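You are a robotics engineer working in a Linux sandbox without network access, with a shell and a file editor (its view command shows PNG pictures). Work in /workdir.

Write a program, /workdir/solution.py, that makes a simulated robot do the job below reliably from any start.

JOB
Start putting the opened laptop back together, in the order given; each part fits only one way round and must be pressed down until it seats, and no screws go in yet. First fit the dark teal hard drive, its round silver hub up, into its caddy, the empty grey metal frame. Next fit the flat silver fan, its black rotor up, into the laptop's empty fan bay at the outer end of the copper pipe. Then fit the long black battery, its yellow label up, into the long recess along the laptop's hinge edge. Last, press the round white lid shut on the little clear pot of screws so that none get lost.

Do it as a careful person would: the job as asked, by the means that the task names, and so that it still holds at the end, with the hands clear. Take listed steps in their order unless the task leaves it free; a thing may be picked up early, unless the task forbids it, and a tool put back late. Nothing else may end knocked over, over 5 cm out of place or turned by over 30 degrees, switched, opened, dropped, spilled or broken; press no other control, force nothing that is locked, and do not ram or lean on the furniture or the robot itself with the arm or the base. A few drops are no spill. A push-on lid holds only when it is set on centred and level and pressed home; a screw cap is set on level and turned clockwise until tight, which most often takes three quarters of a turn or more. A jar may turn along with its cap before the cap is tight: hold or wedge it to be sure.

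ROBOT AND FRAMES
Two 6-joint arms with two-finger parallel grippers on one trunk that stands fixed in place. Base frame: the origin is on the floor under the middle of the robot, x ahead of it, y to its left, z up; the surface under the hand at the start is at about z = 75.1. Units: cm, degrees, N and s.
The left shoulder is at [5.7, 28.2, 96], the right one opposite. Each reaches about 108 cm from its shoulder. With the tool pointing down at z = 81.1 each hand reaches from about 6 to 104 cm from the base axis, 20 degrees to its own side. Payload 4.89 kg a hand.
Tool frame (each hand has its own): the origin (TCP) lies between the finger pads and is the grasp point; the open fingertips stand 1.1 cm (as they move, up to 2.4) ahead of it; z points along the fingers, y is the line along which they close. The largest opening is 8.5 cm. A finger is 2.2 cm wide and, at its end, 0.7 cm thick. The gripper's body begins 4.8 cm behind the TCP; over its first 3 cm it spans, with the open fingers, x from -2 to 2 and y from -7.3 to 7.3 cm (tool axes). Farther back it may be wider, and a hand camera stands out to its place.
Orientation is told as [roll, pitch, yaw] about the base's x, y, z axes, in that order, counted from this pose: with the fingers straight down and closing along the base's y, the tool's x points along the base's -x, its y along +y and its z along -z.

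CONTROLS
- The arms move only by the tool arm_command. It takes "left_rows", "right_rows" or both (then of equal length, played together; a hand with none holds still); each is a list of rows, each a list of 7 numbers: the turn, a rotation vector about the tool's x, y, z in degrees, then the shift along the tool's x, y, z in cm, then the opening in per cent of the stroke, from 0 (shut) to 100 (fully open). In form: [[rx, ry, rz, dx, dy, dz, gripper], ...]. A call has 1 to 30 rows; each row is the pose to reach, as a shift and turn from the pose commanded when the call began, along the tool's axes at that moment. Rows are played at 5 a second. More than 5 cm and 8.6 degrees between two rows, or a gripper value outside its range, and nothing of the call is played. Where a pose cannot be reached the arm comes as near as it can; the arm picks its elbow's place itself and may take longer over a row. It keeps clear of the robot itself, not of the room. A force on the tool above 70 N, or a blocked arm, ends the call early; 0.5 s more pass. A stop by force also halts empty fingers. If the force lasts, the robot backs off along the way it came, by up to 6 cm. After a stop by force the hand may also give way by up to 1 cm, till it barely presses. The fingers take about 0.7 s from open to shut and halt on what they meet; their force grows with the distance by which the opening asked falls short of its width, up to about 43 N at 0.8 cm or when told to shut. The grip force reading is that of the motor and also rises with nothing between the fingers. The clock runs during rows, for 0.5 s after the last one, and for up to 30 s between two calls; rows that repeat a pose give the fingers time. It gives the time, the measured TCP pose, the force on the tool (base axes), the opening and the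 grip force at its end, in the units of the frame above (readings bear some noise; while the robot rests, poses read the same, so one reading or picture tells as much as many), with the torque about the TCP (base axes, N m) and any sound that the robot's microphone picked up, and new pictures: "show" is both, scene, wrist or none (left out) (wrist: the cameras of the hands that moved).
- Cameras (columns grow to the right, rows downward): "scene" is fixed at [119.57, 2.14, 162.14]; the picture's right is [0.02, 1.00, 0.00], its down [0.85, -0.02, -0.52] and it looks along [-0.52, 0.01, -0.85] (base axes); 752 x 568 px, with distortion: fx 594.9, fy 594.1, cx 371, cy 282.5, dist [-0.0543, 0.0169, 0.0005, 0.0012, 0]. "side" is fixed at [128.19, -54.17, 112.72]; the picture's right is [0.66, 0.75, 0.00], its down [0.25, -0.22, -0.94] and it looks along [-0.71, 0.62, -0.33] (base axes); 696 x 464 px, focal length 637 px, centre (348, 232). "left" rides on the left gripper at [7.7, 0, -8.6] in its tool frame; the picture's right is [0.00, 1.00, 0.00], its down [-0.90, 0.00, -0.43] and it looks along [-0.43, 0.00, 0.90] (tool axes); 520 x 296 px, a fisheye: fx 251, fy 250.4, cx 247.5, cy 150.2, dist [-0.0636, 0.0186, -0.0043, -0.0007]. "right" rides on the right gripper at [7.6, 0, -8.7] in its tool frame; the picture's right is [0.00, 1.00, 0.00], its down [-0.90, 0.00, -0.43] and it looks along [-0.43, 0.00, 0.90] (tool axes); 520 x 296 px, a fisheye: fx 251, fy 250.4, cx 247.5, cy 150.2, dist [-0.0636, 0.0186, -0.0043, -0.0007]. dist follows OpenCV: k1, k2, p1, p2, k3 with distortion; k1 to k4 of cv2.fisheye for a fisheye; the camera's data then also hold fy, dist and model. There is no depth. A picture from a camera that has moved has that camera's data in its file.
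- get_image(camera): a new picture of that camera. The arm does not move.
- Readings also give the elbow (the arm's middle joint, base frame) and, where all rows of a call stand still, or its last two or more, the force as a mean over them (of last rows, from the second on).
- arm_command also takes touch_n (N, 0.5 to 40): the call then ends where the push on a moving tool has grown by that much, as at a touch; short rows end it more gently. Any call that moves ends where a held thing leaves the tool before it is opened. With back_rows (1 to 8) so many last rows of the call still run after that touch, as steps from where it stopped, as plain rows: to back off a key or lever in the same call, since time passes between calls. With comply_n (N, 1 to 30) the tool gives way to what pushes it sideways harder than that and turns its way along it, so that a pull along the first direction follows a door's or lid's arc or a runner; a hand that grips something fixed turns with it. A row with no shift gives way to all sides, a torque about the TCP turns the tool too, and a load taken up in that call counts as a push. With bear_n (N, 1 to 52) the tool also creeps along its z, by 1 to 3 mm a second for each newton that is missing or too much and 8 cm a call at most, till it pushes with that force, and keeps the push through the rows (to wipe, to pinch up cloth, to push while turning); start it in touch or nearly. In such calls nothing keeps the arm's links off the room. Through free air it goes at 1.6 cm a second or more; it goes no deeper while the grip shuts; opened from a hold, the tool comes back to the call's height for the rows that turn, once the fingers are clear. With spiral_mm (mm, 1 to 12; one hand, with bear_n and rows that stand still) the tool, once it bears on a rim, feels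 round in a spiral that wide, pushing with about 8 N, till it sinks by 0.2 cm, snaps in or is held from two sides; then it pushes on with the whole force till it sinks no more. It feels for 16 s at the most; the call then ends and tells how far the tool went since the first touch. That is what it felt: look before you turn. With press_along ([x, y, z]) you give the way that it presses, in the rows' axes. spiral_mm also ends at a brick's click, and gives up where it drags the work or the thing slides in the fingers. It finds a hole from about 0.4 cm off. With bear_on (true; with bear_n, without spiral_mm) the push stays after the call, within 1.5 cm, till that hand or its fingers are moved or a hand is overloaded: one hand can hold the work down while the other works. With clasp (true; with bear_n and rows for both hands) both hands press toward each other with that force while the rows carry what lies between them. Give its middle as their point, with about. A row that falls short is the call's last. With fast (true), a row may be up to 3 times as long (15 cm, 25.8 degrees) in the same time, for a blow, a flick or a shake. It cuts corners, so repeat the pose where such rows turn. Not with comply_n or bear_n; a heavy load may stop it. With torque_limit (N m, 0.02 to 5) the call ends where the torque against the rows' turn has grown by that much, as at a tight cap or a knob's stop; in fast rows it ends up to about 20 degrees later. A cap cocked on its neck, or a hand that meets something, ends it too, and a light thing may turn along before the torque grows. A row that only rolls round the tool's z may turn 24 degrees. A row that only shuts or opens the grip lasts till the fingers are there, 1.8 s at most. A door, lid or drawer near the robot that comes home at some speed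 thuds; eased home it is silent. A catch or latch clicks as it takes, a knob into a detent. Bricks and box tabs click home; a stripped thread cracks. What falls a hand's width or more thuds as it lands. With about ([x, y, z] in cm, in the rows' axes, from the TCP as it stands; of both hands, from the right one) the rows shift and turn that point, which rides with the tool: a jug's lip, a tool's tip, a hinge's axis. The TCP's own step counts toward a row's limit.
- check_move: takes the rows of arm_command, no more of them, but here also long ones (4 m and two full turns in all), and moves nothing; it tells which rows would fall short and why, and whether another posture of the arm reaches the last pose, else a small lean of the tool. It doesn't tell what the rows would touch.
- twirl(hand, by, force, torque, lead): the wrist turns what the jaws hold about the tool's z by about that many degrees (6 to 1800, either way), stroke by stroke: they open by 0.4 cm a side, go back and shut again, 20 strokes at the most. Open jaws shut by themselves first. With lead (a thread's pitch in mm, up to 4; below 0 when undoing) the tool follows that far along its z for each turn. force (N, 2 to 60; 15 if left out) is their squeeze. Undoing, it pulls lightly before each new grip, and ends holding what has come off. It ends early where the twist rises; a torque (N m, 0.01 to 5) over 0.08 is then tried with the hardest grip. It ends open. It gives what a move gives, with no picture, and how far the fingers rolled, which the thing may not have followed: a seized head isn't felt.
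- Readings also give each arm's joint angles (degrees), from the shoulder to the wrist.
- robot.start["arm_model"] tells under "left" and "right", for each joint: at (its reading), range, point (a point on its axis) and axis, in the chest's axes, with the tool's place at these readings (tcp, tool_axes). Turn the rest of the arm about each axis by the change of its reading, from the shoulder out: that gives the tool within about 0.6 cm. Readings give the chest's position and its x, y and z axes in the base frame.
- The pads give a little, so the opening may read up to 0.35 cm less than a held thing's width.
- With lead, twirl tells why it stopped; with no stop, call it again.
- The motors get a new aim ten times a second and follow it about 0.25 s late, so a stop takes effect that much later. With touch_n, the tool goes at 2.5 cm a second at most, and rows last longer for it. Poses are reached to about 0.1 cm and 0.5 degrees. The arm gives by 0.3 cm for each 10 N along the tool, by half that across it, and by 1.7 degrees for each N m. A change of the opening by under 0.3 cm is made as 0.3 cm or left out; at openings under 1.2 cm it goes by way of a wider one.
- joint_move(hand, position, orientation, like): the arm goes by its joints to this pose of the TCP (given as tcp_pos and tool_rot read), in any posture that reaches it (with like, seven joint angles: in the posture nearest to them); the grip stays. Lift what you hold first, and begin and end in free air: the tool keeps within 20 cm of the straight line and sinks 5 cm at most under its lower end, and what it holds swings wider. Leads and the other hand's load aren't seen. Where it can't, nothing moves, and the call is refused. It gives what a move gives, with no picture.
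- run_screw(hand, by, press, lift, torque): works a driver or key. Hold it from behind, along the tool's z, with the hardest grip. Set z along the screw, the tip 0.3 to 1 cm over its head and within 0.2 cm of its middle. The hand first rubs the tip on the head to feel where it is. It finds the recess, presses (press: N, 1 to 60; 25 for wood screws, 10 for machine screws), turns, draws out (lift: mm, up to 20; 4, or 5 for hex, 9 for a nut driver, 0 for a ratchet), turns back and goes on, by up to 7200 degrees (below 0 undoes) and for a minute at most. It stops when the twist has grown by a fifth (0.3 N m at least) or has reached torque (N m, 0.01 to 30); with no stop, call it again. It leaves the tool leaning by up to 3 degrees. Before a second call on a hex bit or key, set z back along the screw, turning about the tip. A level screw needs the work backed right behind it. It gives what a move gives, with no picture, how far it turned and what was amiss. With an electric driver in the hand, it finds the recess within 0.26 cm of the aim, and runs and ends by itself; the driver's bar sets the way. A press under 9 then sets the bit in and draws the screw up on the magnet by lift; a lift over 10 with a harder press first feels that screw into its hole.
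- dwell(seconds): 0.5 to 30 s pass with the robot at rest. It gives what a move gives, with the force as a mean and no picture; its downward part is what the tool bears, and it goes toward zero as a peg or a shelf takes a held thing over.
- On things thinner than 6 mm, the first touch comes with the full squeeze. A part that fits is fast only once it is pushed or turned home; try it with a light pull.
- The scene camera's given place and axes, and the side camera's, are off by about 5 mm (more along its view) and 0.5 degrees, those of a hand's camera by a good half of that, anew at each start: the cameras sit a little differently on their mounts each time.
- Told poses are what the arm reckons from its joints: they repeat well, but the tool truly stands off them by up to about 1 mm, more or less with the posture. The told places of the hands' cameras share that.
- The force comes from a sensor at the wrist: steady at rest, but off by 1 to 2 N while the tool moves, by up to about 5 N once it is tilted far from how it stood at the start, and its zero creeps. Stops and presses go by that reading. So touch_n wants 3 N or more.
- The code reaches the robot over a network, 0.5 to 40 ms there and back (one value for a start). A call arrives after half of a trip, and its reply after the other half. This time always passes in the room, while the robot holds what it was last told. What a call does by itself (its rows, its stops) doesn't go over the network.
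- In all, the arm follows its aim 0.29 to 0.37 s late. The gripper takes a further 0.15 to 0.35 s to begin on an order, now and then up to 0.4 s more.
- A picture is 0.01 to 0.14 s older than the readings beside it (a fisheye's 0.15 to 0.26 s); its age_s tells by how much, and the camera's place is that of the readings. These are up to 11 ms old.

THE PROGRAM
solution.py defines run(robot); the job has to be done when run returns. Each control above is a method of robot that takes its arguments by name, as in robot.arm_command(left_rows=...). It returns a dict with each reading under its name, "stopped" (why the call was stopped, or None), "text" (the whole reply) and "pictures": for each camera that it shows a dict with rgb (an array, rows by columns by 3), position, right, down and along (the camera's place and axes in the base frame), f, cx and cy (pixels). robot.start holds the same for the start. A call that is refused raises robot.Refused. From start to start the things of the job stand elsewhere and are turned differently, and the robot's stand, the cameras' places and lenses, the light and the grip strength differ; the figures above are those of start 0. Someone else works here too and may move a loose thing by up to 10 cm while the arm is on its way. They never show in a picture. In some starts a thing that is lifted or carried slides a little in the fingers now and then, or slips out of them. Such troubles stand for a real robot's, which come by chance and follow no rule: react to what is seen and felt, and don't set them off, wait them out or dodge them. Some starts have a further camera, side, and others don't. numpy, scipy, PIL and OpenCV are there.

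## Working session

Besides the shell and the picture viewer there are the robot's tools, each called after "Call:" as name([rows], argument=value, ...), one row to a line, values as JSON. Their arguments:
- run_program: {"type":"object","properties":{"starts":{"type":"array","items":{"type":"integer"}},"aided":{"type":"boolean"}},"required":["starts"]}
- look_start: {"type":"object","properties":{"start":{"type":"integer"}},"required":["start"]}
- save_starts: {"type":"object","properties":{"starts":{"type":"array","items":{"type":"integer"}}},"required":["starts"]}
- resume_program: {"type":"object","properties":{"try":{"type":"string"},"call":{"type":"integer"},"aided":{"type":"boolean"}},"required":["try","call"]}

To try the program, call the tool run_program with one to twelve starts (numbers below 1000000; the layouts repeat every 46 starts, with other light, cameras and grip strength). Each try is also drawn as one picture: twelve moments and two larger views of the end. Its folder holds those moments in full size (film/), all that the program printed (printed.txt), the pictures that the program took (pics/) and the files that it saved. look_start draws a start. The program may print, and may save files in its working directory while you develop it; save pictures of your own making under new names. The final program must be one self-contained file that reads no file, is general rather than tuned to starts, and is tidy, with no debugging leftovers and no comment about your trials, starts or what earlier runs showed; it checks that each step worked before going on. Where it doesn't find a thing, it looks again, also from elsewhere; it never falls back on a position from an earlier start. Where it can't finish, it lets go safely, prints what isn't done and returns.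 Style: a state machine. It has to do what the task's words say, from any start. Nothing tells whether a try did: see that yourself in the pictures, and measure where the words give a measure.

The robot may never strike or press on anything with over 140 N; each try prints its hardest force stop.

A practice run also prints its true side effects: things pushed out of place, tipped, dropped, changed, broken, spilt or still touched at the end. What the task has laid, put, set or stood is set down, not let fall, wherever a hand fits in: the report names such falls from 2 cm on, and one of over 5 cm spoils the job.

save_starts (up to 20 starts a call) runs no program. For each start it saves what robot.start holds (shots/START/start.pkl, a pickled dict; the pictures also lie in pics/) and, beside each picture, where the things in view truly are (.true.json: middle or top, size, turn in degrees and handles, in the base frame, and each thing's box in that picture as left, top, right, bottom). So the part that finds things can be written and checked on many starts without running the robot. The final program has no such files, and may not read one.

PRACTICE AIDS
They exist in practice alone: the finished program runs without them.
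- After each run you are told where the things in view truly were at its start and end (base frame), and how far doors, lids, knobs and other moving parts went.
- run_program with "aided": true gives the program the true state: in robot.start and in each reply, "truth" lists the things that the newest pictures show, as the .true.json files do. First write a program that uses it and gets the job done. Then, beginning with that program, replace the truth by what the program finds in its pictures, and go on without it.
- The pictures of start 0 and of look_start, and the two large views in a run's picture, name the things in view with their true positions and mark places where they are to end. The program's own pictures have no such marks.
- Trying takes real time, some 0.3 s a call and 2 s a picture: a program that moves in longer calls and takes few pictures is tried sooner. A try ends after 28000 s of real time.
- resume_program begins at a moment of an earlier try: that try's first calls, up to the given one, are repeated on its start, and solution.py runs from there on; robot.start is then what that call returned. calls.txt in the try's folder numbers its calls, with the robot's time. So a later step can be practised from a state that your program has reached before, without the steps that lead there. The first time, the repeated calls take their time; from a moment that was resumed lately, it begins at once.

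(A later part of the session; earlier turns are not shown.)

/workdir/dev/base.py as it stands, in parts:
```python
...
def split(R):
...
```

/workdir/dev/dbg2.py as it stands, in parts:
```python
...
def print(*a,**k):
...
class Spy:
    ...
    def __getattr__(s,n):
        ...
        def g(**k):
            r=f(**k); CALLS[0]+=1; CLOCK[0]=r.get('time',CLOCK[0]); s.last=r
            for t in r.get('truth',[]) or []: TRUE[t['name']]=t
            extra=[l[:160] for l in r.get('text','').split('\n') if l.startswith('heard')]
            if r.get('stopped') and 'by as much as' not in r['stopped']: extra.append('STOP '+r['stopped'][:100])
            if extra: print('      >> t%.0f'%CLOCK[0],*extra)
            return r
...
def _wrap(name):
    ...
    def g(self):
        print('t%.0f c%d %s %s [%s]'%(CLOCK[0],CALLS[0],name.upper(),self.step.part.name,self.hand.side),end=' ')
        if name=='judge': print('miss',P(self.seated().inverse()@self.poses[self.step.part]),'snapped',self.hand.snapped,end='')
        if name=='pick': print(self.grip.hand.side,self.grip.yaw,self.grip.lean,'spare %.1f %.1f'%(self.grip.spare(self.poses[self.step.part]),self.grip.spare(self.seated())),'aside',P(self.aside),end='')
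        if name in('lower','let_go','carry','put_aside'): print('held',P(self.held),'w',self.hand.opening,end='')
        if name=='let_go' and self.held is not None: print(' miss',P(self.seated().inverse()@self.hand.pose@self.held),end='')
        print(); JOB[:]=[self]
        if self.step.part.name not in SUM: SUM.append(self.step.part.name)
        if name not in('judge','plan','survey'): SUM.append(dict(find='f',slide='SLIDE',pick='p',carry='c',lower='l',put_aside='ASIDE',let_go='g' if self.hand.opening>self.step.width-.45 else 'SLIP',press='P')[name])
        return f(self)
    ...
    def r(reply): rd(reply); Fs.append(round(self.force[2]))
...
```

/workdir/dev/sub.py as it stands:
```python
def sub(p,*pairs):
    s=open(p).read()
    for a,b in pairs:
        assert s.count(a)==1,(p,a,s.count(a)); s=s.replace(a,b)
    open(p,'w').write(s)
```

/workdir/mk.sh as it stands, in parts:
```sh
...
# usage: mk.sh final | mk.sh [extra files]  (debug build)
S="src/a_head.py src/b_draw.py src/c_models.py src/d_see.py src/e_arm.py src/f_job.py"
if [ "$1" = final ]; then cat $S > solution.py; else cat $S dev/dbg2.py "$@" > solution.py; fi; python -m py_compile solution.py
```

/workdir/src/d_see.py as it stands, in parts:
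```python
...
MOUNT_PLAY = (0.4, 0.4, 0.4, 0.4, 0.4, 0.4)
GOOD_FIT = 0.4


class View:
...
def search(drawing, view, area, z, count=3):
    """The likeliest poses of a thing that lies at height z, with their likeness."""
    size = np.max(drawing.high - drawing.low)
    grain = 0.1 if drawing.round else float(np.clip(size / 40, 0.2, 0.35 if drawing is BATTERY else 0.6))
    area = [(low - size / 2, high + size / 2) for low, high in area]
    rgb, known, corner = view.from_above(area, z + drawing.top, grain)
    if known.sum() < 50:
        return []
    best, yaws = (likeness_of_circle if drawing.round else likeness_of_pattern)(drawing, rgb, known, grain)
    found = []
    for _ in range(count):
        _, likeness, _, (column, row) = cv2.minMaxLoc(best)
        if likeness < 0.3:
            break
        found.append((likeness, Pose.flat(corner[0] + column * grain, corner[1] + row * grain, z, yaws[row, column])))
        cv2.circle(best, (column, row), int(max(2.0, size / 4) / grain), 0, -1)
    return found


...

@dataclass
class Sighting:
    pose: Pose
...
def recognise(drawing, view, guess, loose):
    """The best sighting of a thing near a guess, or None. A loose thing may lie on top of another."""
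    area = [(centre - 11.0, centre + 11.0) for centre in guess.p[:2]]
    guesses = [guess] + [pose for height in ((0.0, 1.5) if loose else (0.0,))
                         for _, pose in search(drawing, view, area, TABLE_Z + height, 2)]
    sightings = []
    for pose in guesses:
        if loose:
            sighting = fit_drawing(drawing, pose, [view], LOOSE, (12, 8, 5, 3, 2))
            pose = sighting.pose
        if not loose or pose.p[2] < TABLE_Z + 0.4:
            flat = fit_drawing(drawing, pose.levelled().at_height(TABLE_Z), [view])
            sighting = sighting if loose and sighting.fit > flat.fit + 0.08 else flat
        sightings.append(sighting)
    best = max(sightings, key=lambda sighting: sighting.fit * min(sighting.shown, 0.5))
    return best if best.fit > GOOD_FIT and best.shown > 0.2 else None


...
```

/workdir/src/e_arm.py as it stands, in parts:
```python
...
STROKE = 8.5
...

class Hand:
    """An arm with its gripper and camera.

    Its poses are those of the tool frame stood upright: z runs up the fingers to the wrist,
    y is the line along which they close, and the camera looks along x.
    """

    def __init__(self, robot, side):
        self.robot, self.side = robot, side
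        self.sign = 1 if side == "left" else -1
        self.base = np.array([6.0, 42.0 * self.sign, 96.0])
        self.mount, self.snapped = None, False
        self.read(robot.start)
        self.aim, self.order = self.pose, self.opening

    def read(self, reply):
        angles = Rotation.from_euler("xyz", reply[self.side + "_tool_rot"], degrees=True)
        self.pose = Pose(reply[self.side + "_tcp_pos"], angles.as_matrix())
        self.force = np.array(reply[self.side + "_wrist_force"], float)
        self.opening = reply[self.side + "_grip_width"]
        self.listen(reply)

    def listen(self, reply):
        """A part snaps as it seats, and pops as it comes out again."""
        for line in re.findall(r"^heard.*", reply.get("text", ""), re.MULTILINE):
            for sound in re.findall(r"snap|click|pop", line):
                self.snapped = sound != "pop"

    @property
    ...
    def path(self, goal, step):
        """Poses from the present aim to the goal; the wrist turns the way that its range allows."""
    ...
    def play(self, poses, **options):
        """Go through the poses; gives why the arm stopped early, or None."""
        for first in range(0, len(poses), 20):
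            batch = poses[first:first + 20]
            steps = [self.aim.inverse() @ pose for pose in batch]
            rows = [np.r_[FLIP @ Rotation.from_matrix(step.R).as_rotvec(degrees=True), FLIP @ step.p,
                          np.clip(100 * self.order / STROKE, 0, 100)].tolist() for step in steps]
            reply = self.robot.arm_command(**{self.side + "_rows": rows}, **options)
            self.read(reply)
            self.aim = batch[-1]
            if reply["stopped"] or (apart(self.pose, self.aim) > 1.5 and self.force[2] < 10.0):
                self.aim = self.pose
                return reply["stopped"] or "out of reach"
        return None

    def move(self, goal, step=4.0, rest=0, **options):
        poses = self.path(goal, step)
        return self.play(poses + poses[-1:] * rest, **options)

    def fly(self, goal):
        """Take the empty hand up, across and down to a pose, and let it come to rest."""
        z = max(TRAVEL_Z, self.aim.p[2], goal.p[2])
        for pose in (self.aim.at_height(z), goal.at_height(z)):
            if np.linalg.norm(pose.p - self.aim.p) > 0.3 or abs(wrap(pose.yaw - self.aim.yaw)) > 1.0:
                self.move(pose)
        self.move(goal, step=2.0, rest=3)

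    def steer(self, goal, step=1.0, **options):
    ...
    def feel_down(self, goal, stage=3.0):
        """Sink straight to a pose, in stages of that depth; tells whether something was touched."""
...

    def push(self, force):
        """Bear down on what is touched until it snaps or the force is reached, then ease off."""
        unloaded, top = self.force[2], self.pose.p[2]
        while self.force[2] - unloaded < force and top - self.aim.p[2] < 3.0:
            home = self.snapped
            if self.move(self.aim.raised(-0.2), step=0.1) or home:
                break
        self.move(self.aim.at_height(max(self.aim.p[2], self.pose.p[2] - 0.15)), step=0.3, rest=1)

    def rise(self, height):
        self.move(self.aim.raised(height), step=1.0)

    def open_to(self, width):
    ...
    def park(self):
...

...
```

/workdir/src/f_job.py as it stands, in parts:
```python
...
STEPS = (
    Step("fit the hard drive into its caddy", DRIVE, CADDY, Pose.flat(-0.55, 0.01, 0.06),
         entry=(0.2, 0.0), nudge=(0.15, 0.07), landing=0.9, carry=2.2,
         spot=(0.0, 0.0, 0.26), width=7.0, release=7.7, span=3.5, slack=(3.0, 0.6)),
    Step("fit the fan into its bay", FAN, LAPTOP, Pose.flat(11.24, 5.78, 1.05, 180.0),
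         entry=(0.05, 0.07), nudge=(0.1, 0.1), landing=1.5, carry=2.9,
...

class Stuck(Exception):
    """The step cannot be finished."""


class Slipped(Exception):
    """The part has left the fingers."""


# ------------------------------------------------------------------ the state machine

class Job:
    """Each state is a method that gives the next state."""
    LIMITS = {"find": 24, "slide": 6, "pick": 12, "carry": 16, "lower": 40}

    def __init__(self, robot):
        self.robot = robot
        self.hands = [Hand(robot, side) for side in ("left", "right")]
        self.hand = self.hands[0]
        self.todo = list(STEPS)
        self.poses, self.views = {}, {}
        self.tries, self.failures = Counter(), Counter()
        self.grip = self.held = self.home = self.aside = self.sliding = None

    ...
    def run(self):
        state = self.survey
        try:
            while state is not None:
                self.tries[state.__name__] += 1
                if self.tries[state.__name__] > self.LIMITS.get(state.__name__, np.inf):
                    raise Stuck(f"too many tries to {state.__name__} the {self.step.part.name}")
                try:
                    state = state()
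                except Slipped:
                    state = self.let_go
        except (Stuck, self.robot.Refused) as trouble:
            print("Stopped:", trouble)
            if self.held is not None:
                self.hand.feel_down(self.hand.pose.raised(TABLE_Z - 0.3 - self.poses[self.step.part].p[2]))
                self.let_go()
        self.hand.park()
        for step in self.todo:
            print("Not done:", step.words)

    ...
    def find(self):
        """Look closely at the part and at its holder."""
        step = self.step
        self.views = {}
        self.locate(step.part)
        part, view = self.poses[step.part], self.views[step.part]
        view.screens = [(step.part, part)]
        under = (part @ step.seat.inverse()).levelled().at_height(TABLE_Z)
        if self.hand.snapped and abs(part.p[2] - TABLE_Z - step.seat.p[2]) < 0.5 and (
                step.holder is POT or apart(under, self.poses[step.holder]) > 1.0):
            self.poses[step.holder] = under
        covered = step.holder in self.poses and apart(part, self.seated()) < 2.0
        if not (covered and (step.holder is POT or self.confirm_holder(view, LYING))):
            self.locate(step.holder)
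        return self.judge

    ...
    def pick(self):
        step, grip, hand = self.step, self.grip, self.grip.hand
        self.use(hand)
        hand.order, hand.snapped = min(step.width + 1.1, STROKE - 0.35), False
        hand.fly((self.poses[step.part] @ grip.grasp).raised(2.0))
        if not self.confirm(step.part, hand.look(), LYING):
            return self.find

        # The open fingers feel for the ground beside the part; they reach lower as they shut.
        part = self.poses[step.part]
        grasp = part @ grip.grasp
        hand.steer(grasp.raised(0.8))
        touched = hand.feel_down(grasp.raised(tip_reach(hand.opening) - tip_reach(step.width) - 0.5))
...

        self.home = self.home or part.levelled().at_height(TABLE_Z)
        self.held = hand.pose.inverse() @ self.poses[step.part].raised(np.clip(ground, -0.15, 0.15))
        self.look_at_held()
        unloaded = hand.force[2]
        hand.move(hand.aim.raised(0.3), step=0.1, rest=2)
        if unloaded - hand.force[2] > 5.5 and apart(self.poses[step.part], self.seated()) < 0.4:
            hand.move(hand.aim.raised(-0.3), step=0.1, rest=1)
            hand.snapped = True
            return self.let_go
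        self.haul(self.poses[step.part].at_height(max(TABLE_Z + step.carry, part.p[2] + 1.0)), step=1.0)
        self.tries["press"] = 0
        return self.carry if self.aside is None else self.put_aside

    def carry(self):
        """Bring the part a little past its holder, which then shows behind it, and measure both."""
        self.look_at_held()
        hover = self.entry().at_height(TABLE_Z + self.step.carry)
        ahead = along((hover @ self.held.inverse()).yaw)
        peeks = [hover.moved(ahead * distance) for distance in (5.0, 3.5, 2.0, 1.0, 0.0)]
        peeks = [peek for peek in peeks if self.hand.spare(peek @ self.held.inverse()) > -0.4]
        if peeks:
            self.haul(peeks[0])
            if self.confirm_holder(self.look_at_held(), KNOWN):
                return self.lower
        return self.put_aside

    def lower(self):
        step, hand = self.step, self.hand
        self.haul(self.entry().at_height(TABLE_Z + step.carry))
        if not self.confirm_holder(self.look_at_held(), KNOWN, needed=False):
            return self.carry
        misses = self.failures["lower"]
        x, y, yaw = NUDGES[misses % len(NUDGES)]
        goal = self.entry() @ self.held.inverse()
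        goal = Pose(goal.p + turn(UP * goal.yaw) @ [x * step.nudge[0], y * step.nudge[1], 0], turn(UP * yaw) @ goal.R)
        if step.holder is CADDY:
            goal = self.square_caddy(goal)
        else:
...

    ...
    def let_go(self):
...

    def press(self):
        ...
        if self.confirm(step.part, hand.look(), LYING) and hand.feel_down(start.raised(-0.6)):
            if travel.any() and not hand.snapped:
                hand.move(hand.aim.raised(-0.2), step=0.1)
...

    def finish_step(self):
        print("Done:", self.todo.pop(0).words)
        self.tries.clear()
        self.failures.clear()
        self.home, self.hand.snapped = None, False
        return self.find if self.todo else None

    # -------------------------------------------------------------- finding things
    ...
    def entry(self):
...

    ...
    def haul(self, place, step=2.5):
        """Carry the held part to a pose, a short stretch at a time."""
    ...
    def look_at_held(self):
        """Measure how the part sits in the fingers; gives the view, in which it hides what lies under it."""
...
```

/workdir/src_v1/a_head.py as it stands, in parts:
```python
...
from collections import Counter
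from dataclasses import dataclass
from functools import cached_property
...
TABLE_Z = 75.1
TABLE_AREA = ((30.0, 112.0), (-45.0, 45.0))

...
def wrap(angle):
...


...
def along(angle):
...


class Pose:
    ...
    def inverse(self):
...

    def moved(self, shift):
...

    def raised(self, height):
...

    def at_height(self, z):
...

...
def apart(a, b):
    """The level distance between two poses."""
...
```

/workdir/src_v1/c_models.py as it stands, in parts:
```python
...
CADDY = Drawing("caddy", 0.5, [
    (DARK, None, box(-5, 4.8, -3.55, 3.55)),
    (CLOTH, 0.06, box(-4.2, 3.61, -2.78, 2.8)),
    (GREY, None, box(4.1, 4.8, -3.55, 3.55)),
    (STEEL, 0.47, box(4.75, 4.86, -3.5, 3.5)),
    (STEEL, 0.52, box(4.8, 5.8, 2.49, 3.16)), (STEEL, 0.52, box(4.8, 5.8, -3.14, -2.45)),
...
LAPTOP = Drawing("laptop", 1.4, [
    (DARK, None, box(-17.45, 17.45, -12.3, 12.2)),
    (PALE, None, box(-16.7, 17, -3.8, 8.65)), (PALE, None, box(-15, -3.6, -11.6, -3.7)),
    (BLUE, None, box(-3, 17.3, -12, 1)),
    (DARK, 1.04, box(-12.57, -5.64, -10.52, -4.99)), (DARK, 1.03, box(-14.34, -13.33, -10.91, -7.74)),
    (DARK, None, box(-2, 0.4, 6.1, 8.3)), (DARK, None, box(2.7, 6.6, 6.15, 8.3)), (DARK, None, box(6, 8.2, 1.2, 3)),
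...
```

```bash
cd /workdir && cat > tmp/e3.py <<'EOF'
import sys; sys.path.insert(0,'dev')
from sub import sub
sub('src/a_head.py',
 ("TABLE_AREA = ((30.0, 112.0), (-45.0, 45.0))","TABLE_AREA = ((31.0, 108.0), (-35.0, 40.0))"))
sub('src/d_see.py',
 ("GOOD_FIT = 0.4\n","GOOD_FIT = 0.4\nSURE_FIT = 0.7\n"),
 ('''    found = []
    for _ in range(count):
''','''    for axis, (low, high) in enumerate(TABLE_AREA):
        places = corner[axis] + np.arange(best.shape[1 - axis]) * grain
        best *= np.expand_dims((places > low) & (places < high), axis)
    found = []
    for _ in range(count):
'''),
 ("    return best if best.fit > GOOD_FIT and best.shown > 0.2 else None",
  "    return best if best.fit > (GOOD_FIT if drawing is CADDY else SURE_FIT) and best.shown > 0.2 else None"))
sub('src/e_arm.py',
 ('''class Hand:
''','''class Stuck(Exception):
    """The job cannot be finished."""


class Ear:
    """Follows the sounds: a part snaps as it seats, and pops as it comes out again."""

    def __init__(self):
        self.snapped = False        # the part in hand has seated
        self.loosened = False       # a part of an earlier step has come out

    def listen(self, reply):
        for line in re.findall(r"^heard.*", reply["text"], re.MULTILINE):
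            for sound in re.findall(r"snap|click|pop", line):
                self.loosened |= sound == "pop" and not self.snapped
                self.snapped = sound != "pop"


class Hand:
'''),
 ('''    def __init__(self, robot, side):
        self.robot, self.side = robot, side
''','''    def __init__(self, robot, side, ear):
        self.robot, self.side, self.ear = robot, side, ear
'''),
 ("self.mount, self.snapped = None, False","self.mount = None"),
 ('''        self.listen(reply)

    def listen(self, reply):
        """A part snaps as it seats, and pops as it comes out again."""
        for line in re.findall(r"^heard.*", reply.get("text", ""), re.MULTILINE):
            for sound in re.findall(r"snap|click|pop", line):
                self.snapped = sound != "pop"
''',''),
 ('''            self.aim = batch[-1]
            if reply["stopped"] or (apart(self.pose, self.aim) > 1.5 and self.force[2] < 10.0):
''','''            self.ear.listen(reply)
            self.aim = batch[-1]
            astray = np.linalg.norm(self.pose.p - self.aim.p) > 1.0 + 0.06 * np.linalg.norm(self.force)
            if reply["stopped"] or astray or "out of reach" in reply["text"]:
'''),
 ("def move(self, goal, step=4.0, rest=0","def move(self, goal, step=3.0, rest=0"),
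 ('''        for pose in (self.aim.at_height(z), goal.at_height(z)):
            if np.linalg.norm(pose.p - self.aim.p) > 0.3 or abs(wrap(pose.yaw - self.aim.yaw)) > 1.0:
                self.move(pose)
        self.move(goal, step=2.0, rest=3)
''','''        self.rise(z - self.aim.p[2], step=3.0)
        for pose, step, rest in ((goal.at_height(z), 3.0, 0), (goal, 2.0, 2)):
            if self.move(pose, step, rest) and np.linalg.norm(self.pose.p - pose.p) > 1.0:
                raise Stuck(f"the {self.side} arm cannot get where it has to")
'''),
 ('''    def rise(self, height):
        self.move(self.aim.raised(height), step=1.0)
''','''    def rise(self, height, step=1.0):
        goal = self.aim.raised(height)
        if height > 0.3 and self.move(goal, step):
            self.move(goal, step)
'''),
 ("home = self.snapped","home = self.ear.snapped"),
 ("        self.listen(reply)\n        return View","        self.ear.listen(reply)\n        return View"))
s=open('src/f_job.py').read().replace('self.hand.snapped','self.ear.snapped'); open('src/f_job.py','w').write(s)
sub('src/f_job.py',
 ('''class Stuck(Exception):
    """The step cannot be finished."""


''',''),
 ('''        self.robot = robot
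        self.hands = [Hand(robot, side) for side in ("left", "right")]
''','''        self.robot, self.ear = robot, Ear()
        self.hands = [Hand(robot, side, self.ear) for side in ("left", "right")]
'''),
 ("        self.todo = list(STEPS)\n","        self.todo, self.finished, self.reviews = list(STEPS), [], 0\n"),
 ('''        if self.ear.snapped and all(off < 0.45):
            return self.finish_step
        self.ear.snapped = False
''','''        if all(off < 0.45) and (self.ear.snapped or (step in self.finished and self.tries["press"])):
            self.finished.append(self.todo.pop(0))
            return self.next_step
        if self.ear.loosened:
            return self.next_step
        self.ear.snapped = False
'''),
 ("        hand.order, hand.snapped = min(step.width + 1.1, STROKE - 0.35), False\n","        hand.order = min(step.width + 1.1, STROKE - 0.35)\n"),
 ("            hand.snapped = True\n","            self.ear.snapped = True\n"),
 ("if travel.any() and not hand.snapped:","if travel.any() and not self.ear.snapped:"),
 ('''    def finish_step(self):
        print("Done:", self.todo.pop(0).words)
        self.tries.clear()
        self.failures.clear()
        self.home, self.ear.snapped = None, False
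        return self.find if self.todo else None
''','''    def next_step(self):
        """Go on, or go over the finished steps again if one of their parts was heard to come out."""
        if self.ear.loosened and self.reviews < 3:
            self.todo, self.reviews = list(STEPS), self.reviews + 1
        self.tries.clear()
        self.failures.clear()
        self.home, self.ear.snapped, self.ear.loosened = None, False, False
        return self.find if self.todo else None
'''),
 ("            self.hand, hand.snapped = hand, self.ear.snapped\n","            self.hand = hand\n"),
 ('''        """Bring the part a little past its holder, which then shows behind it, and measure both."""
        self.look_at_held()
        hover = self.entry().at_height(TABLE_Z + self.step.carry)
        ahead = along((hover @ self.held.inverse()).yaw)
        peeks = [hover.moved(ahead * distance) for distance in (5.0, 3.5, 2.0, 1.0, 0.0)]
''','''        """Bring the part near its seat and measure both.

        A small holder shows behind the part when that is held a little past it. The laptop's
        seats are come to from its middle, away from the table's edge.
        """
        self.look_at_held()
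        hover = self.entry().at_height(TABLE_Z + self.step.carry)
        way = along((hover @ self.held.inverse()).yaw)
        if self.step.holder is LAPTOP:
            way = (self.poses[LAPTOP].p - hover.p) * [1, 1, 0] / apart(self.poses[LAPTOP], hover)
        peeks = [hover.moved(way * distance) for distance in (5.0, 3.5, 2.0, 1.0, 0.0)]
'''),
 ("        self.haul(self.entry().at_height(TABLE_Z + step.carry))\n","        self.haul(self.entry().at_height(TABLE_Z + step.carry), step=0.6)\n"),
 ("@dataclass\nclass Step:","@dataclass(eq=False)\nclass Step:"),
 ('''        except (Stuck, self.robot.Refused) as trouble:
            print("Stopped:", trouble)
            if self.held is not None:
                self.hand.feel_down(self.hand.pose.raised(TABLE_Z - 0.3 - self.poses[self.step.part].p[2]))
                self.let_go()
        self.hand.park()
''','''        except (Stuck, self.robot.Refused) as trouble:
            print("Stopped:", trouble)
            if self.held is not None:
                self.hand.feel_down(self.hand.pose.raised(TABLE_Z - 0.3 - self.poses[self.step.part].p[2]))
                self.let_go()
        with suppress(Stuck):
            self.hand.park()
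'''))
sub('src/a_head.py',("from dataclasses import","from contextlib import suppress\nfrom dataclasses import"))
s=open('dev/dbg2.py').read().replace('self.hand.snapped','self.ear.snapped').replace('self.snapped','self.ear.snapped')
s=s.replace("            if extra: print","            extra+=[l[:200] for l in r.get('text','').split('\\n') if 'out of reach' in l]\n            if any('out of reach' in e for e in extra): SUM.append('SHORT')\n            if any('pop' in e for e in extra): SUM.append('pop')\n            if extra: print")
s=s.replace("if self.step.part.name not in SUM: SUM.append(self.step.part.name)","if self.step.part.name!=LAST[0]: LAST[0]=self.step.part.name; SUM.append(LAST[0])").replace("JOB=[]","JOB=[]; LAST=['']")
open('dev/dbg2.py','w').write(s)
EOF
python tmp/e3.py && ./mk.sh && grep -n "snapped" src/*.py | cut -c1-160
```

```text
src/e_arm.py:30:        self.snapped = False        # the part in hand has seated
src/e_arm.py:36:                self.loosened |= sound == "pop" and not self.snapped
src/e_arm.py:37:                self.snapped = sound != "pop"
src/e_arm.py:155:            home = self.ear.snapped
src/f_job.py:125:        if self.ear.snapped and abs(part.p[2] - TABLE_Z - step.seat.p[2]) < 0.5 and (
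src/f_job.py:138:        if all(off < 0.45) and (self.ear.snapped or (step in self.finished and self.tries["press"])):
src/f_job.py:143:        self.ear.snapped = False
src/f_job.py:224:            self.ear.snapped = True
src/f_job.py:300:            if travel.any() and not self.ear.snapped:
src/f_job.py:313:        self.home, self.ear.snapped, self.ear.loosened = None, False, False
```

Call:
run_program(starts=[63,69,83,89,93,95,98,99,100,101])

```text
start 63: the program ran to its end; ended at 533 s after 350 calls; force stops 0; side effects: none; picture: runs/021_start63/film.png
truly, at the start (base frame, cm): drive caddy middle [94.0, -6.7, 75.4], turned 57.0 degrees; opened laptop middle [54.6, 13.3, 76.5], turned -89.0 degrees; screw pot middle [65.3, -9.0, 76.1], turned -90.0 degrees; screw pot lid middle [62.0, -18.0, 75.4], turned -90.0 degrees; toothbrush middle [59.9, -8.3, 75.8], turned 23.0 degrees; 4 GB memory module middle [60.9, 21.2, 76.6], turned -89.0 degrees; copper heat sink middle [52.3, 24.5, 76.6], turned -89.0 degrees; wireless card middle [51.8, 18.1, 76.7], turned -89.0 degrees; laptop screen lid middle [54.7, 13.3, 75.3], turned to -0.0 degrees (shut 0.0, open 130.0); laptop battery middle [73.6, 11.4, 75.5], turned -90.0 degrees; hard drive middle [84.0, 18.0, 75.4], turned 0.0 degrees; solid state drive middle [80.5, -33.0, 75.4], turned -98.0 degrees; caddy screw middle [93.0, 33.0, 76.3], turned -90.0 degrees; caddy screw middle [95.0, 31.0, 76.3], turned -90.0 degrees; steel parts dish middle [95.0, 33.0, 76.6], turned -90.0 degrees; caddy screw middle [95.0, 35.0, 76.3], turned -90.0 degrees
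truly, at the end (base frame, cm): drive caddy middle [93.0, -6.0, 75.4], turned 58.0 degrees; opened laptop middle [54.6, 13.3, 76.5], turned -89.0 degrees; screw pot middle [65.4, -9.0, 76.1], turned -90.0 degrees; copper heat sink middle [52.3, 24.5, 76.6], turned -89.0 degrees; laptop fan middle [49.2, 24.3, 76.5], turned -88.0 degrees; fan rotor middle [48.6, 24.5, 76.5], turned to -0.6 degrees (shut 0.0, open 360.0); wireless card middle [51.8, 18.1, 76.7], turned -89.0 degrees; 4 GB memory module middle [60.9, 21.2, 76.6], turned -89.0 degrees; laptop battery middle [44.0, 12.5, 76.6], turned -89.0 degrees
truly, parts that move: laptop screen lid turns from 0 (shut) to 130 (open) degrees: -0 at the start, -0 to -0 on the way, -0 at the end; fan rotor turns from 0 (shut) to 360 (open) degrees: 0 at the start, -0.8 to 0.4 on the way, -0.6 at the end
hard drive f p ASIDE g f p c l l g f P f fan f SLIDE f p c SLIP f p c l g f battery f p c l g f lid f p c l g f

start 69: the program ran to its end; ended at 185 s after 95 calls; force stops 0; side effects: none; picture: runs/021_start69/film.png
truly, at the start (base frame, cm): drive caddy middle [92.4, -5.5, 75.4], turned 121.0 degrees; opened laptop middle [49.6, 13.3, 76.5], turned -89.0 degrees; screw pot middle [60.3, -9.0, 76.1], turned -90.0 degrees; 4 GB memory module middle [55.9, 21.2, 76.6], turned -89.0 degrees; screw pot lid middle [57.0, -18.0, 75.4], turned -90.0 degrees; copper heat sink middle [47.3, 24.5, 76.6], turned -89.0 degrees; steel parts dish middle [90.0, 33.0, 76.6], turned -90.0 degrees; hard drive middle [79.0, 18.0, 75.4], turned 0.0 degrees; toothbrush middle [54.9, -8.3, 75.8], turned 23.0 degrees; solid state drive middle [75.5, -33.0, 75.4], turned -98.0 degrees; laptop battery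 middle [68.6, 11.4, 75.5], turned -90.0 degrees; wireless card middle [46.8, 18.1, 76.7], turned -89.0 degrees; wireless card screw middle [45.3, 18.0, 76.6], turned -89.0 degrees; laptop screen lid middle [49.7, 13.3, 75.3], turned to -0.0 degrees (shut 0.0, open 130.0); 8 GB memory module middle [82.0, -40.0, 75.2], turned -78.0 degrees; fan rotor middle [91.0, 16.0, 75.4], turned to 0.0 degrees (shut 0.0, open 360.0)
truly, at the end (base frame, cm): drive caddy middle [90.3, -6.8, 75.4], turned 121.0 degrees; opened laptop middle [49.6, 13.3, 76.5], turned -89.0 degrees; screw pot middle [60.3, -9.0, 76.1], turned -90.0 degrees; copper heat sink middle [47.3, 24.5, 76.6], turned -89.0 degrees; 4 GB memory module middle [55.9, 21.2, 76.6], turned -89.0 degrees; wireless card middle [46.8, 18.1, 76.7], turned -89.0 degrees; screw pot lid middle [57.0, -18.0, 75.4], turned -90.0 degrees; laptop screen lid middle [49.7, 13.3, 75.3], turned to -0.0 degrees (shut 0.0, open 130.0); solid state drive middle [75.5, -33.0, 75.4], turned -98.0 degrees
truly, parts that move: laptop screen lid turns from 0 (shut) to 130 (open) degrees: -0 at the start, -0 to -0 on the way, -0 at the end; fan rotor turns from 0 (shut) to 360 (open) degrees: 0 at the start, 0 to 0 on the way, 0 at the end
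Stopped: the right arm cannot get where it has to
Not done: fit the hard drive into its caddy
Not done: fit the fan into its bay
Not done: fit the battery into its recess
Not done: press the lid shut on the pot of screws
hard drive f SLIDE f p ASIDE g f p SHORT

start 83: the program ran to its end; ended at 471 s after 295 calls; force stops 0; side effects: none; picture: runs/021_start83/film.png
truly, at the start (base frame, cm): drive caddy middle [93.1, -1.6, 75.4], turned -146.0 degrees; opened laptop middle [51.4, 22.6, 76.5], turned -94.0 degrees; screw pot middle [60.3, -4.0, 76.1], turned -90.0 degrees; screw pot lid middle [57.0, -13.0, 75.4], turned -90.0 degrees; 4 GB memory module middle [58.4, 29.8, 76.6], turned -94.0 degrees; solid state drive middle [75.5, -28.0, 75.4], turned -98.0 degrees; copper heat sink middle [50.2, 33.9, 76.6], turned -94.0 degrees; toothbrush middle [54.9, -3.3, 75.8], turned 23.0 degrees; wireless card middle [49.1, 27.6, 76.7], turned -94.0 degrees; laptop screen lid middle [51.5, 22.6, 75.3], turned to -0.0 degrees (shut 0.0, open 130.0); 8 GB memory module middle [82.0, -35.0, 75.2], turned -78.0 degrees; laptop battery middle [68.6, 16.4, 75.5], turned -90.0 degrees; hard drive middle [79.0, 23.0, 75.4], turned 0.0 degrees; laptop charging plug middle [96.5, -23.9, 75.5], turned 0.0 degrees; steel parts dish middle [90.0, 38.0, 76.6], turned -90.0 degrees
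truly, at the end (base frame, cm): drive caddy middle [92.7, -1.3, 75.4], turned -146.0 degrees; opened laptop middle [51.4, 22.6, 76.5], turned -94.0 degrees; screw pot middle [60.3, -4.0, 76.1], turned -90.0 degrees; copper heat sink middle [50.2, 33.9, 76.6], turned -94.0 degrees; laptop fan middle [47.0, 34.0, 76.5], turned -94.0 degrees; fan rotor middle [46.5, 34.2, 76.5], turned to 0.1 degrees (shut 0.0, open 360.0); wireless card middle [49.1, 27.6, 76.7], turned -94.0 degrees; 4 GB memory module middle [58.4, 29.8, 76.6], turned -94.0 degrees; laptop battery middle [40.7, 22.7, 76.6], turned -94.0 degrees; laptop screen lid middle [51.5, 22.6, 75.3], turned to -0.0 degrees (shut 0.0, open 130.0); laptop charger cord middle [74.3, -67.2, 77.6]
truly, parts that move: laptop screen lid turns from 0 (shut) to 130 (open) degrees: -0 at the start, -0 to -0 on the way, -0 at the end; fan rotor turns from 0 (shut) to 360 (open) degrees: 0 at the start, 0 to 0.1 on the way, 0.1 at the end
Stopped: the right arm cannot get where it has to
Not done: fit the hard drive into its caddy
Not done: fit the fan into its bay
Not done: fit the battery into its recess
Not done: press the lid shut on the pot of screws
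hard drive f p ASIDE g f p c SLIP f p c l g f P f fan f p c SLIP f p c l g pop f battery f p c l pop g f hard drive f P SHORT

start 89: the program ran to its end; ended at 471 s after 287 calls; force stops 1, the hardest at 70 N; side effects: none; picture: runs/021_start89/film.png
truly, at the start (base frame, cm): drive caddy middle [92.0, -1.6, 75.4], turned 105.0 degrees; opened laptop middle [54.6, 18.3, 76.5], turned -89.0 degrees; screw pot middle [65.3, -4.0, 76.1], turned -90.0 degrees; screw pot lid middle [62.0, -13.0, 75.4], turned -90.0 degrees; 4 GB memory module middle [60.9, 26.2, 76.6], turned -89.0 degrees; copper heat sink middle [52.3, 29.5, 76.6], turned -89.0 degrees; wireless card middle [51.8, 23.1, 76.7], turned -89.0 degrees; toothbrush middle [59.9, -3.3, 75.8], turned 23.0 degrees; laptop screen lid middle [54.7, 18.3, 75.3], turned to -0.0 degrees (shut 0.0, open 130.0); laptop battery middle [73.6, 16.4, 75.5], turned -90.0 degrees; solid state drive middle [80.5, -28.0, 75.4], turned -98.0 degrees; hard drive middle [84.0, 23.0, 75.4], turned 0.0 degrees; 8 GB memory module middle [87.0, -35.0, 75.2], turned -78.0 degrees; caddy screw middle [93.0, 38.0, 76.3], turned -90.0 degrees; fan screw middle [93.5, 36.5, 76.3], turned -90.0 degrees; caddy screw middle [95.0, 36.0, 76.3], turned -90.0 degrees
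truly, at the end (base frame, cm): drive caddy middle [89.4, -2.3, 75.4], turned 105.0 degrees; opened laptop middle [54.6, 18.3, 76.5], turned -89.0 degrees; screw pot middle [65.4, -4.0, 76.1], turned -90.0 degrees; copper heat sink middle [52.3, 29.5, 76.6], turned -89.0 degrees; laptop fan middle [49.2, 29.3, 76.5], turned -89.0 degrees; fan rotor middle [48.6, 29.5, 76.5], turned to 0.1 degrees (shut 0.0, open 360.0); wireless card middle [51.8, 23.1, 76.7], turned -89.0 degrees; 4 GB memory module middle [60.9, 26.2, 76.6], turned -89.0 degrees; laptop battery middle [44.0, 17.5, 76.6], turned -89.0 degrees; laptop screen lid middle [54.7, 18.3, 75.3], turned to -0.0 degrees (shut 0.0, open 130.0)
truly, parts that move: laptop screen lid turns from 0 (shut) to 130 (open) degrees: -0 at the start, -0 to -0 on the way, -0 at the end; fan rotor turns from 0 (shut) to 360 (open) degrees: 0 at the start, 0 to 0.1 on the way, 0.1 at the end
hard drive f SLIDE f p c l g f P SHORT f fan f SHORT SHORT SHORT SLIDE f p c l g f battery f p c l g f lid f p c l g f

start 93: the program ran to its end; ended at 365 s after 233 calls; force stops 0; side effects: none; picture: runs/021_start93/film.png
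truly, at the start (base frame, cm): drive caddy middle [87.8, -0.8, 75.4], turned 87.0 degrees; opened laptop middle [54.6, 8.3, 76.5], turned -89.0 degrees; screw pot middle [65.3, -14.0, 76.1], turned -90.0 degrees; copper heat sink middle [52.3, 19.5, 76.6], turned -89.0 degrees; 4 GB memory module middle [60.9, 16.2, 76.6], turned -89.0 degrees; wireless card middle [51.8, 13.1, 76.7], turned -89.0 degrees; laptop screen lid middle [54.7, 8.3, 75.3], turned to -0.0 degrees (shut 0.0, open 130.0); screw pot lid middle [62.0, -23.0, 75.4], turned -90.0 degrees; toothbrush middle [59.9, -13.3, 75.8], turned 23.0 degrees; laptop battery middle [73.6, 6.4, 75.5], turned -90.0 degrees; hard drive middle [84.0, 13.0, 75.4], turned 0.0 degrees; solid state drive middle [80.5, -38.0, 75.4], turned -98.0 degrees; steel parts dish middle [95.0, 28.0, 76.6], turned -90.0 degrees
truly, at the end (base frame, cm): drive caddy middle [87.3, -0.6, 75.4], turned 87.0 degrees; opened laptop middle [54.6, 8.3, 76.5], turned -89.0 degrees; screw pot middle [65.4, -14.0, 76.1], turned -90.0 degrees; copper heat sink middle [52.3, 19.5, 76.6], turned -89.0 degrees; laptop fan middle [49.2, 19.3, 76.5], turned -89.0 degrees; fan rotor middle [48.6, 19.5, 76.5], turned to 0.0 degrees (shut 0.0, open 360.0); wireless card middle [51.8, 13.1, 76.7], turned -89.0 degrees
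truly, parts that move: laptop screen lid turns from 0 (shut) to 130 (open) degrees: -0 at the start, -0 to -0 on the way, -0 at the end; fan rotor turns from 0 (shut) to 360 (open) degrees: 0 at the start, 0 to 0 on the way, 0 at the end
hard drive f p c l g f P f fan f SLIDE f p c l g f battery f p c l g f lid f p c l g f

start 95: the program ran to its end; ended at 519 s after 330 calls; force stops 0; side effects: none; picture: runs/021_start95/film.png
truly, at the start (base frame, cm): drive caddy middle [90.4, -3.8, 75.4], turned -155.0 degrees; opened laptop middle [54.6, 18.3, 76.5], turned -89.0 degrees; screw pot middle [65.3, -4.0, 76.1], turned -90.0 degrees; 4 GB memory module middle [60.9, 26.2, 76.6], turned -89.0 degrees; screw pot lid middle [62.0, -13.0, 75.4], turned -90.0 degrees; copper heat sink middle [52.3, 29.5, 76.6], turned -89.0 degrees; toothbrush middle [59.9, -3.3, 75.8], turned 23.0 degrees; wireless card middle [51.8, 23.1, 76.7], turned -89.0 degrees; hard drive middle [84.0, 23.0, 75.4], turned 0.0 degrees; laptop battery middle [73.6, 16.4, 75.5], turned -90.0 degrees; laptop screen lid middle [54.7, 18.3, 75.3], turned to -0.0 degrees (shut 0.0, open 130.0); steel parts dish middle [95.0, 38.0, 76.6], turned -90.0 degrees; solid state drive middle [80.5, -28.0, 75.4], turned -98.0 degrees; fan rotor middle [96.0, 21.0, 75.4], turned to 0.0 degrees (shut 0.0, open 360.0); laptop fan middle [96.6, 20.8, 75.4], turned -90.0 degrees
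truly, at the end (base frame, cm): drive caddy middle [90.3, -3.6, 75.4], turned -155.0 degrees; opened laptop middle [54.6, 18.3, 76.5], turned -89.0 degrees; screw pot middle [65.4, -3.9, 76.1], turned -92.0 degrees; copper heat sink middle [52.3, 29.5, 76.6], turned -89.0 degrees; laptop fan middle [49.2, 29.3, 76.5], turned -89.0 degrees; fan rotor middle [48.6, 29.5, 76.5], turned to 0.3 degrees (shut 0.0, open 360.0); wireless card middle [51.8, 23.1, 76.7], turned -89.0 degrees; 4 GB memory module middle [60.9, 26.2, 76.6], turned -89.0 degrees; laptop battery middle [44.0, 17.5, 76.6], turned -89.0 degrees; laptop screen lid middle [54.7, 18.3, 75.3], turned to -0.0 degrees (shut 0.0, open 130.0)
truly, parts that move: laptop screen lid turns from 0 (shut) to 130 (open) degrees: -0 at the start, -0 to -0 on the way, -0 at the end; fan rotor turns from 0 (shut) to 360 (open) degrees: 0 at the start, 0 to 0.3 on the way, 0.3 at the end
hard drive f p ASIDE g f p c l g f P f fan f SLIDE f p c SLIP f p c l g f battery f p c l g f lid f p c l g f

start 98: the program ran to its end; ended at 558 s after 381 calls; force stops 0; side effects: none; picture: runs/021_start98/film.png
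truly, at the start (base frame, cm): drive caddy middle [82.9, -3.6, 75.4], turned -165.0 degrees; opened laptop middle [49.6, 13.3, 76.5], turned -89.0 degrees; screw pot middle [60.3, -9.0, 76.1], turned -90.0 degrees; 4 GB memory module middle [55.9, 21.2, 76.6], turned -89.0 degrees; copper heat sink middle [47.3, 24.5, 76.6], turned -89.0 degrees; screw pot lid middle [57.0, -18.0, 75.4], turned -90.0 degrees; toothbrush middle [54.9, -8.3, 75.8], turned 23.0 degrees; hard drive middle [79.0, 18.0, 75.4], turned 0.0 degrees; wireless card middle [46.8, 18.1, 76.7], turned -89.0 degrees; laptop battery middle [68.6, 11.4, 75.5], turned -90.0 degrees; solid state drive middle [75.5, -33.0, 75.4], turned -98.0 degrees; steel parts dish middle [90.0, 33.0, 76.6], turned -90.0 degrees; laptop screen lid middle [49.7, 13.3, 75.3], turned to -0.0 degrees (shut 0.0, open 130.0); 8 GB memory module middle [82.0, -40.0, 75.2], turned -78.0 degrees; fan rotor middle [91.0, 16.0, 75.4], turned to 0.0 degrees (shut 0.0, open 360.0); laptop fan middle [91.6, 15.8, 75.4], turned -90.0 degrees
truly, at the end (base frame, cm): drive caddy middle [82.7, -3.3, 75.4], turned -165.0 degrees; opened laptop middle [49.6, 13.3, 76.5], turned -89.0 degrees; screw pot middle [60.4, -9.0, 76.1], turned -90.0 degrees; copper heat sink middle [47.3, 24.4, 76.6], turned -89.0 degrees; laptop fan middle [44.1, 24.3, 76.5], turned -89.0 degrees; fan rotor middle [43.6, 24.5, 76.5], turned to -0.9 degrees (shut 0.0, open 360.0); 4 GB memory module middle [55.8, 21.2, 76.6], turned -89.0 degrees; wireless card middle [46.8, 18.0, 76.7], turned -89.0 degrees; laptop battery middle [38.9, 12.4, 76.6], turned -89.0 degrees; solid state drive middle [75.5, -33.0, 75.4], turned -98.0 degrees; laptop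 screen lid middle [49.7, 13.3, 75.3], turned to -0.0 degrees (shut 0.0, open 130.0)
truly, parts that move: laptop screen lid turns from 0 (shut) to 130 (open) degrees: -0 at the start, -0 to -0 on the way, -0 at the end; fan rotor turns from 0 (shut) to 360 (open) degrees: 0 at the start, -0.9 to 0 on the way, -0.9 at the end
hard drive f p c SLIP f p c l g f P f fan f p c SLIP f p SLIP f p c l g pop f P f battery f p c SLIP f p c SLIP f p c l g f lid f p c l g f

start 99: the program ran to its end; ended at 379 s after 239 calls; force stops 0; side effects: none; picture: runs/021_start99/film.png
truly, at the start (base frame, cm): drive caddy middle [78.7, -18.1, 75.4], turned -126.0 degrees; opened laptop middle [44.6, 8.3, 76.5], turned -89.0 degrees; screw pot middle [55.3, -14.0, 76.1], turned -90.0 degrees; 4 GB memory module middle [50.9, 16.2, 76.6], turned -89.0 degrees; copper heat sink middle [42.3, 19.5, 76.6], turned -89.0 degrees; wireless card middle [41.8, 13.1, 76.7], turned -89.0 degrees; screw pot lid middle [52.0, -23.0, 75.4], turned -90.0 degrees; laptop screen lid middle [44.7, 8.3, 75.3], turned to -0.0 degrees (shut 0.0, open 130.0); toothbrush middle [49.9, -13.3, 75.8], turned 23.0 degrees; laptop battery middle [63.6, 6.4, 75.5], turned -90.0 degrees; solid state drive middle [70.5, -38.0, 75.4], turned -98.0 degrees; hard drive middle [74.0, 13.0, 75.4], turned 0.0 degrees; 8 GB memory module middle [77.0, -45.0, 75.2], turned -78.0 degrees; laptop charging plug middle [91.5, -33.9, 75.5], turned 0.0 degrees; steel parts dish middle [85.0, 28.0, 76.6], turned -90.0 degrees; fan rotor middle [86.0, 11.0, 75.4], turned to 0.0 degrees (shut 0.0, open 360.0)
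truly, at the end (base frame, cm): drive caddy middle [79.0, -18.3, 75.4], turned -126.0 degrees; opened laptop middle [44.6, 8.3, 76.5], turned -89.0 degrees; screw pot middle [55.4, -13.9, 76.1], turned -90.0 degrees; copper heat sink middle [42.3, 19.5, 76.6], turned -89.0 degrees; laptop fan middle [39.2, 19.3, 76.5], turned -89.0 degrees; fan rotor middle [38.6, 19.5, 76.5], turned to 0.1 degrees (shut 0.0, open 360.0); solid state drive middle [70.5, -38.0, 75.4], turned -98.0 degrees; 4 GB memory module middle [50.9, 16.2, 76.6], turned -89.0 degrees; 8 GB memory module middle [77.0, -45.0, 75.2], turned -78.0 degrees; wireless card middle [41.8, 13.1, 76.7], turned -89.0 degrees; laptop charger cord middle [69.3, -77.2, 77.6]; screw pot lid middle [55.4, -13.9, 77.1], turned -90.0 degrees
truly, parts that move: laptop screen lid turns from 0 (shut) to 130 (open) degrees: -0 at the start, -0 to -0 on the way, -0 at the end; fan rotor turns from 0 (shut) to 360 (open) degrees: 0 at the start, 0 to 0.1 on the way, 0.1 at the end
hard drive f p c l g f P f fan f p c l g f battery f p c l g f lid f p c l g f

start 100: the program ran to its end; ended at 405 s after 263 calls; force stops 0; side effects: none; picture: runs/021_start100/film.png
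truly, at the start (base frame, cm): drive caddy middle [69.7, -18.3, 75.4], turned 105.0 degrees; opened laptop middle [44.6, 13.3, 76.5], turned -89.0 degrees; screw pot middle [55.3, -9.0, 76.1], turned -90.0 degrees; screw pot lid middle [52.0, -18.0, 75.4], turned -90.0 degrees; toothbrush middle [49.9, -8.3, 75.8], turned 23.0 degrees; steel parts dish middle [85.0, 33.0, 76.6], turned -90.0 degrees; hard drive middle [74.0, 18.0, 75.4], turned 0.0 degrees; 4 GB memory module middle [50.9, 21.2, 76.6], turned -89.0 degrees; laptop battery middle [63.6, 11.4, 75.5], turned -90.0 degrees; copper heat sink middle [42.3, 24.5, 76.6], turned -89.0 degrees; solid state drive middle [70.5, -33.0, 75.4], turned -98.0 degrees; fan rotor middle [86.0, 16.0, 75.4], turned to 0.0 degrees (shut 0.0, open 360.0); laptop fan middle [86.6, 15.8, 75.4], turned -90.0 degrees; wireless card middle [41.8, 18.1, 76.7], turned -89.0 degrees; laptop screen lid middle [44.7, 13.3, 75.3], turned to -0.0 degrees (shut 0.0, open 130.0); cleaning cloth middle [98.5, 29.2, 75.1], its own corners [[90.5, 33.1, 75.1], [90.7, 33.1, 75.2], [106.5, 32.7, 75.2], [106.4, 32.8, 75.1]], 54% lying open
truly, at the end (base frame, cm): drive caddy middle [69.3, -18.4, 75.4], turned 105.0 degrees; opened laptop middle [44.6, 13.3, 76.5], turned -89.0 degrees; screw pot middle [55.3, -9.0, 76.1], turned -90.0 degrees; copper heat sink middle [42.3, 24.5, 76.6], turned -89.0 degrees; laptop fan middle [39.2, 24.3, 76.5], turned -88.0 degrees; fan rotor middle [38.6, 24.5, 76.5], turned to 0.1 degrees (shut 0.0, open 360.0); 4 GB memory module middle [50.9, 21.2, 76.6], turned -89.0 degrees; wireless card middle [41.8, 18.1, 76.7], turned -89.0 degrees; solid state drive middle [70.5, -33.0, 75.4], turned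 -98.0 degrees; laptop charger cord middle [69.3, -72.2, 77.6]; 8 GB memory module middle [77.0, -40.0, 75.2], turned -78.0 degrees; laptop screen lid middle [44.7, 13.3, 75.3], turned to -0.0 degrees (shut 0.0, open 130.0); laptop battery middle [34.0, 12.5, 76.6], turned -89.0 degrees
truly, parts that move: fan rotor turns from 0 (shut) to 360 (open) degrees: 0 at the start, 0 to 0.1 on the way, 0.1 at the end; laptop screen lid turns from 0 (shut) to 130 (open) degrees: -0 at the start, -0 to -0 on the way, -0 at the end
hard drive f p c SLIP f p SLIP f p c l g f P f fan f p c l g f battery f p c l g f lid f p c l g f

start 101: the program ran to its end; ended at 409 s after 239 calls; force stops 0; side effects: none; picture: runs/021_start101/film.png
truly, at the start (base frame, cm): drive caddy middle [79.4, -14.8, 75.4], turned -120.0 degrees; opened laptop middle [44.6, 13.3, 76.5], turned -89.0 degrees; screw pot middle [55.3, -9.0, 76.1], turned -90.0 degrees; 4 GB memory module middle [50.9, 21.2, 76.6], turned -89.0 degrees; solid state drive middle [70.5, -33.0, 75.4], turned -98.0 degrees; copper heat sink middle [42.3, 24.5, 76.6], turned -89.0 degrees; 8 GB memory module middle [77.0, -40.0, 75.2], turned -78.0 degrees; wireless card middle [41.8, 18.1, 76.7], turned -89.0 degrees; laptop screen lid middle [44.7, 13.3, 75.3], turned to -0.0 degrees (shut 0.0, open 130.0); laptop charging plug middle [91.5, -28.9, 75.5], turned 0.0 degrees; laptop battery middle [63.6, 11.4, 75.5], turned -90.0 degrees; hard drive middle [74.0, 18.0, 75.4], turned 0.0 degrees; screw pot lid middle [52.0, -18.0, 75.4], turned -90.0 degrees; charger lead middle [92.9, -49.9, 75.3]; small cross-head screwdriver middle [100.0, -31.7, 75.8], turned -90.0 degrees; toothbrush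 middle [49.9, -8.3, 75.8], turned 23.0 degrees
truly, at the end (base frame, cm): drive caddy middle [81.8, -16.0, 75.4], turned -121.0 degrees; opened laptop middle [44.6, 13.3, 76.5], turned -89.0 degrees; screw pot middle [55.3, -9.0, 76.1], turned -90.0 degrees; copper heat sink middle [42.3, 24.5, 76.6], turned -89.0 degrees; 4 GB memory module middle [50.9, 21.2, 76.6], turned -89.0 degrees; wireless card middle [41.8, 18.1, 76.7], turned -89.0 degrees; solid state drive middle [70.5, -33.0, 75.4], turned -98.0 degrees; screw pot lid middle [52.0, -18.0, 75.4], turned -90.0 degrees; laptop charger cord middle [69.3, -72.2, 77.6]; 8 GB memory module middle [77.0, -40.0, 75.2], turned -78.0 degrees; laptop screen lid middle [44.7, 13.3, 75.3], turned to -0.0 degrees (shut 0.0, open 130.0)
truly, parts that move: laptop screen lid turns from 0 (shut) to 130 (open) degrees: -0 at the start, -0 to -0 on the way, -0 at the end; erase button slides from 0 (shut) to 2 (open) mm: -0 at the start, -0 to -0 on the way, -0 at the end; test button slides from 0 (shut) to 2 (open) mm: -0 at the start, -0 to -0 on the way, -0 at the end; fan rotor turns from 0 (shut) to 360 (open) degrees: 0 at the start, 0 to 0 on the way, 0 at the end
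Stopped: the caddy is nowhere to be seen
Not done: fit the hard drive into its caddy
Not done: fit the fan into its bay
Not done: fit the battery into its recess
Not done: press the lid shut on the pot of screws
hard drive f p SHORT SHORT c l l SLIP f SHORT SHORT
```

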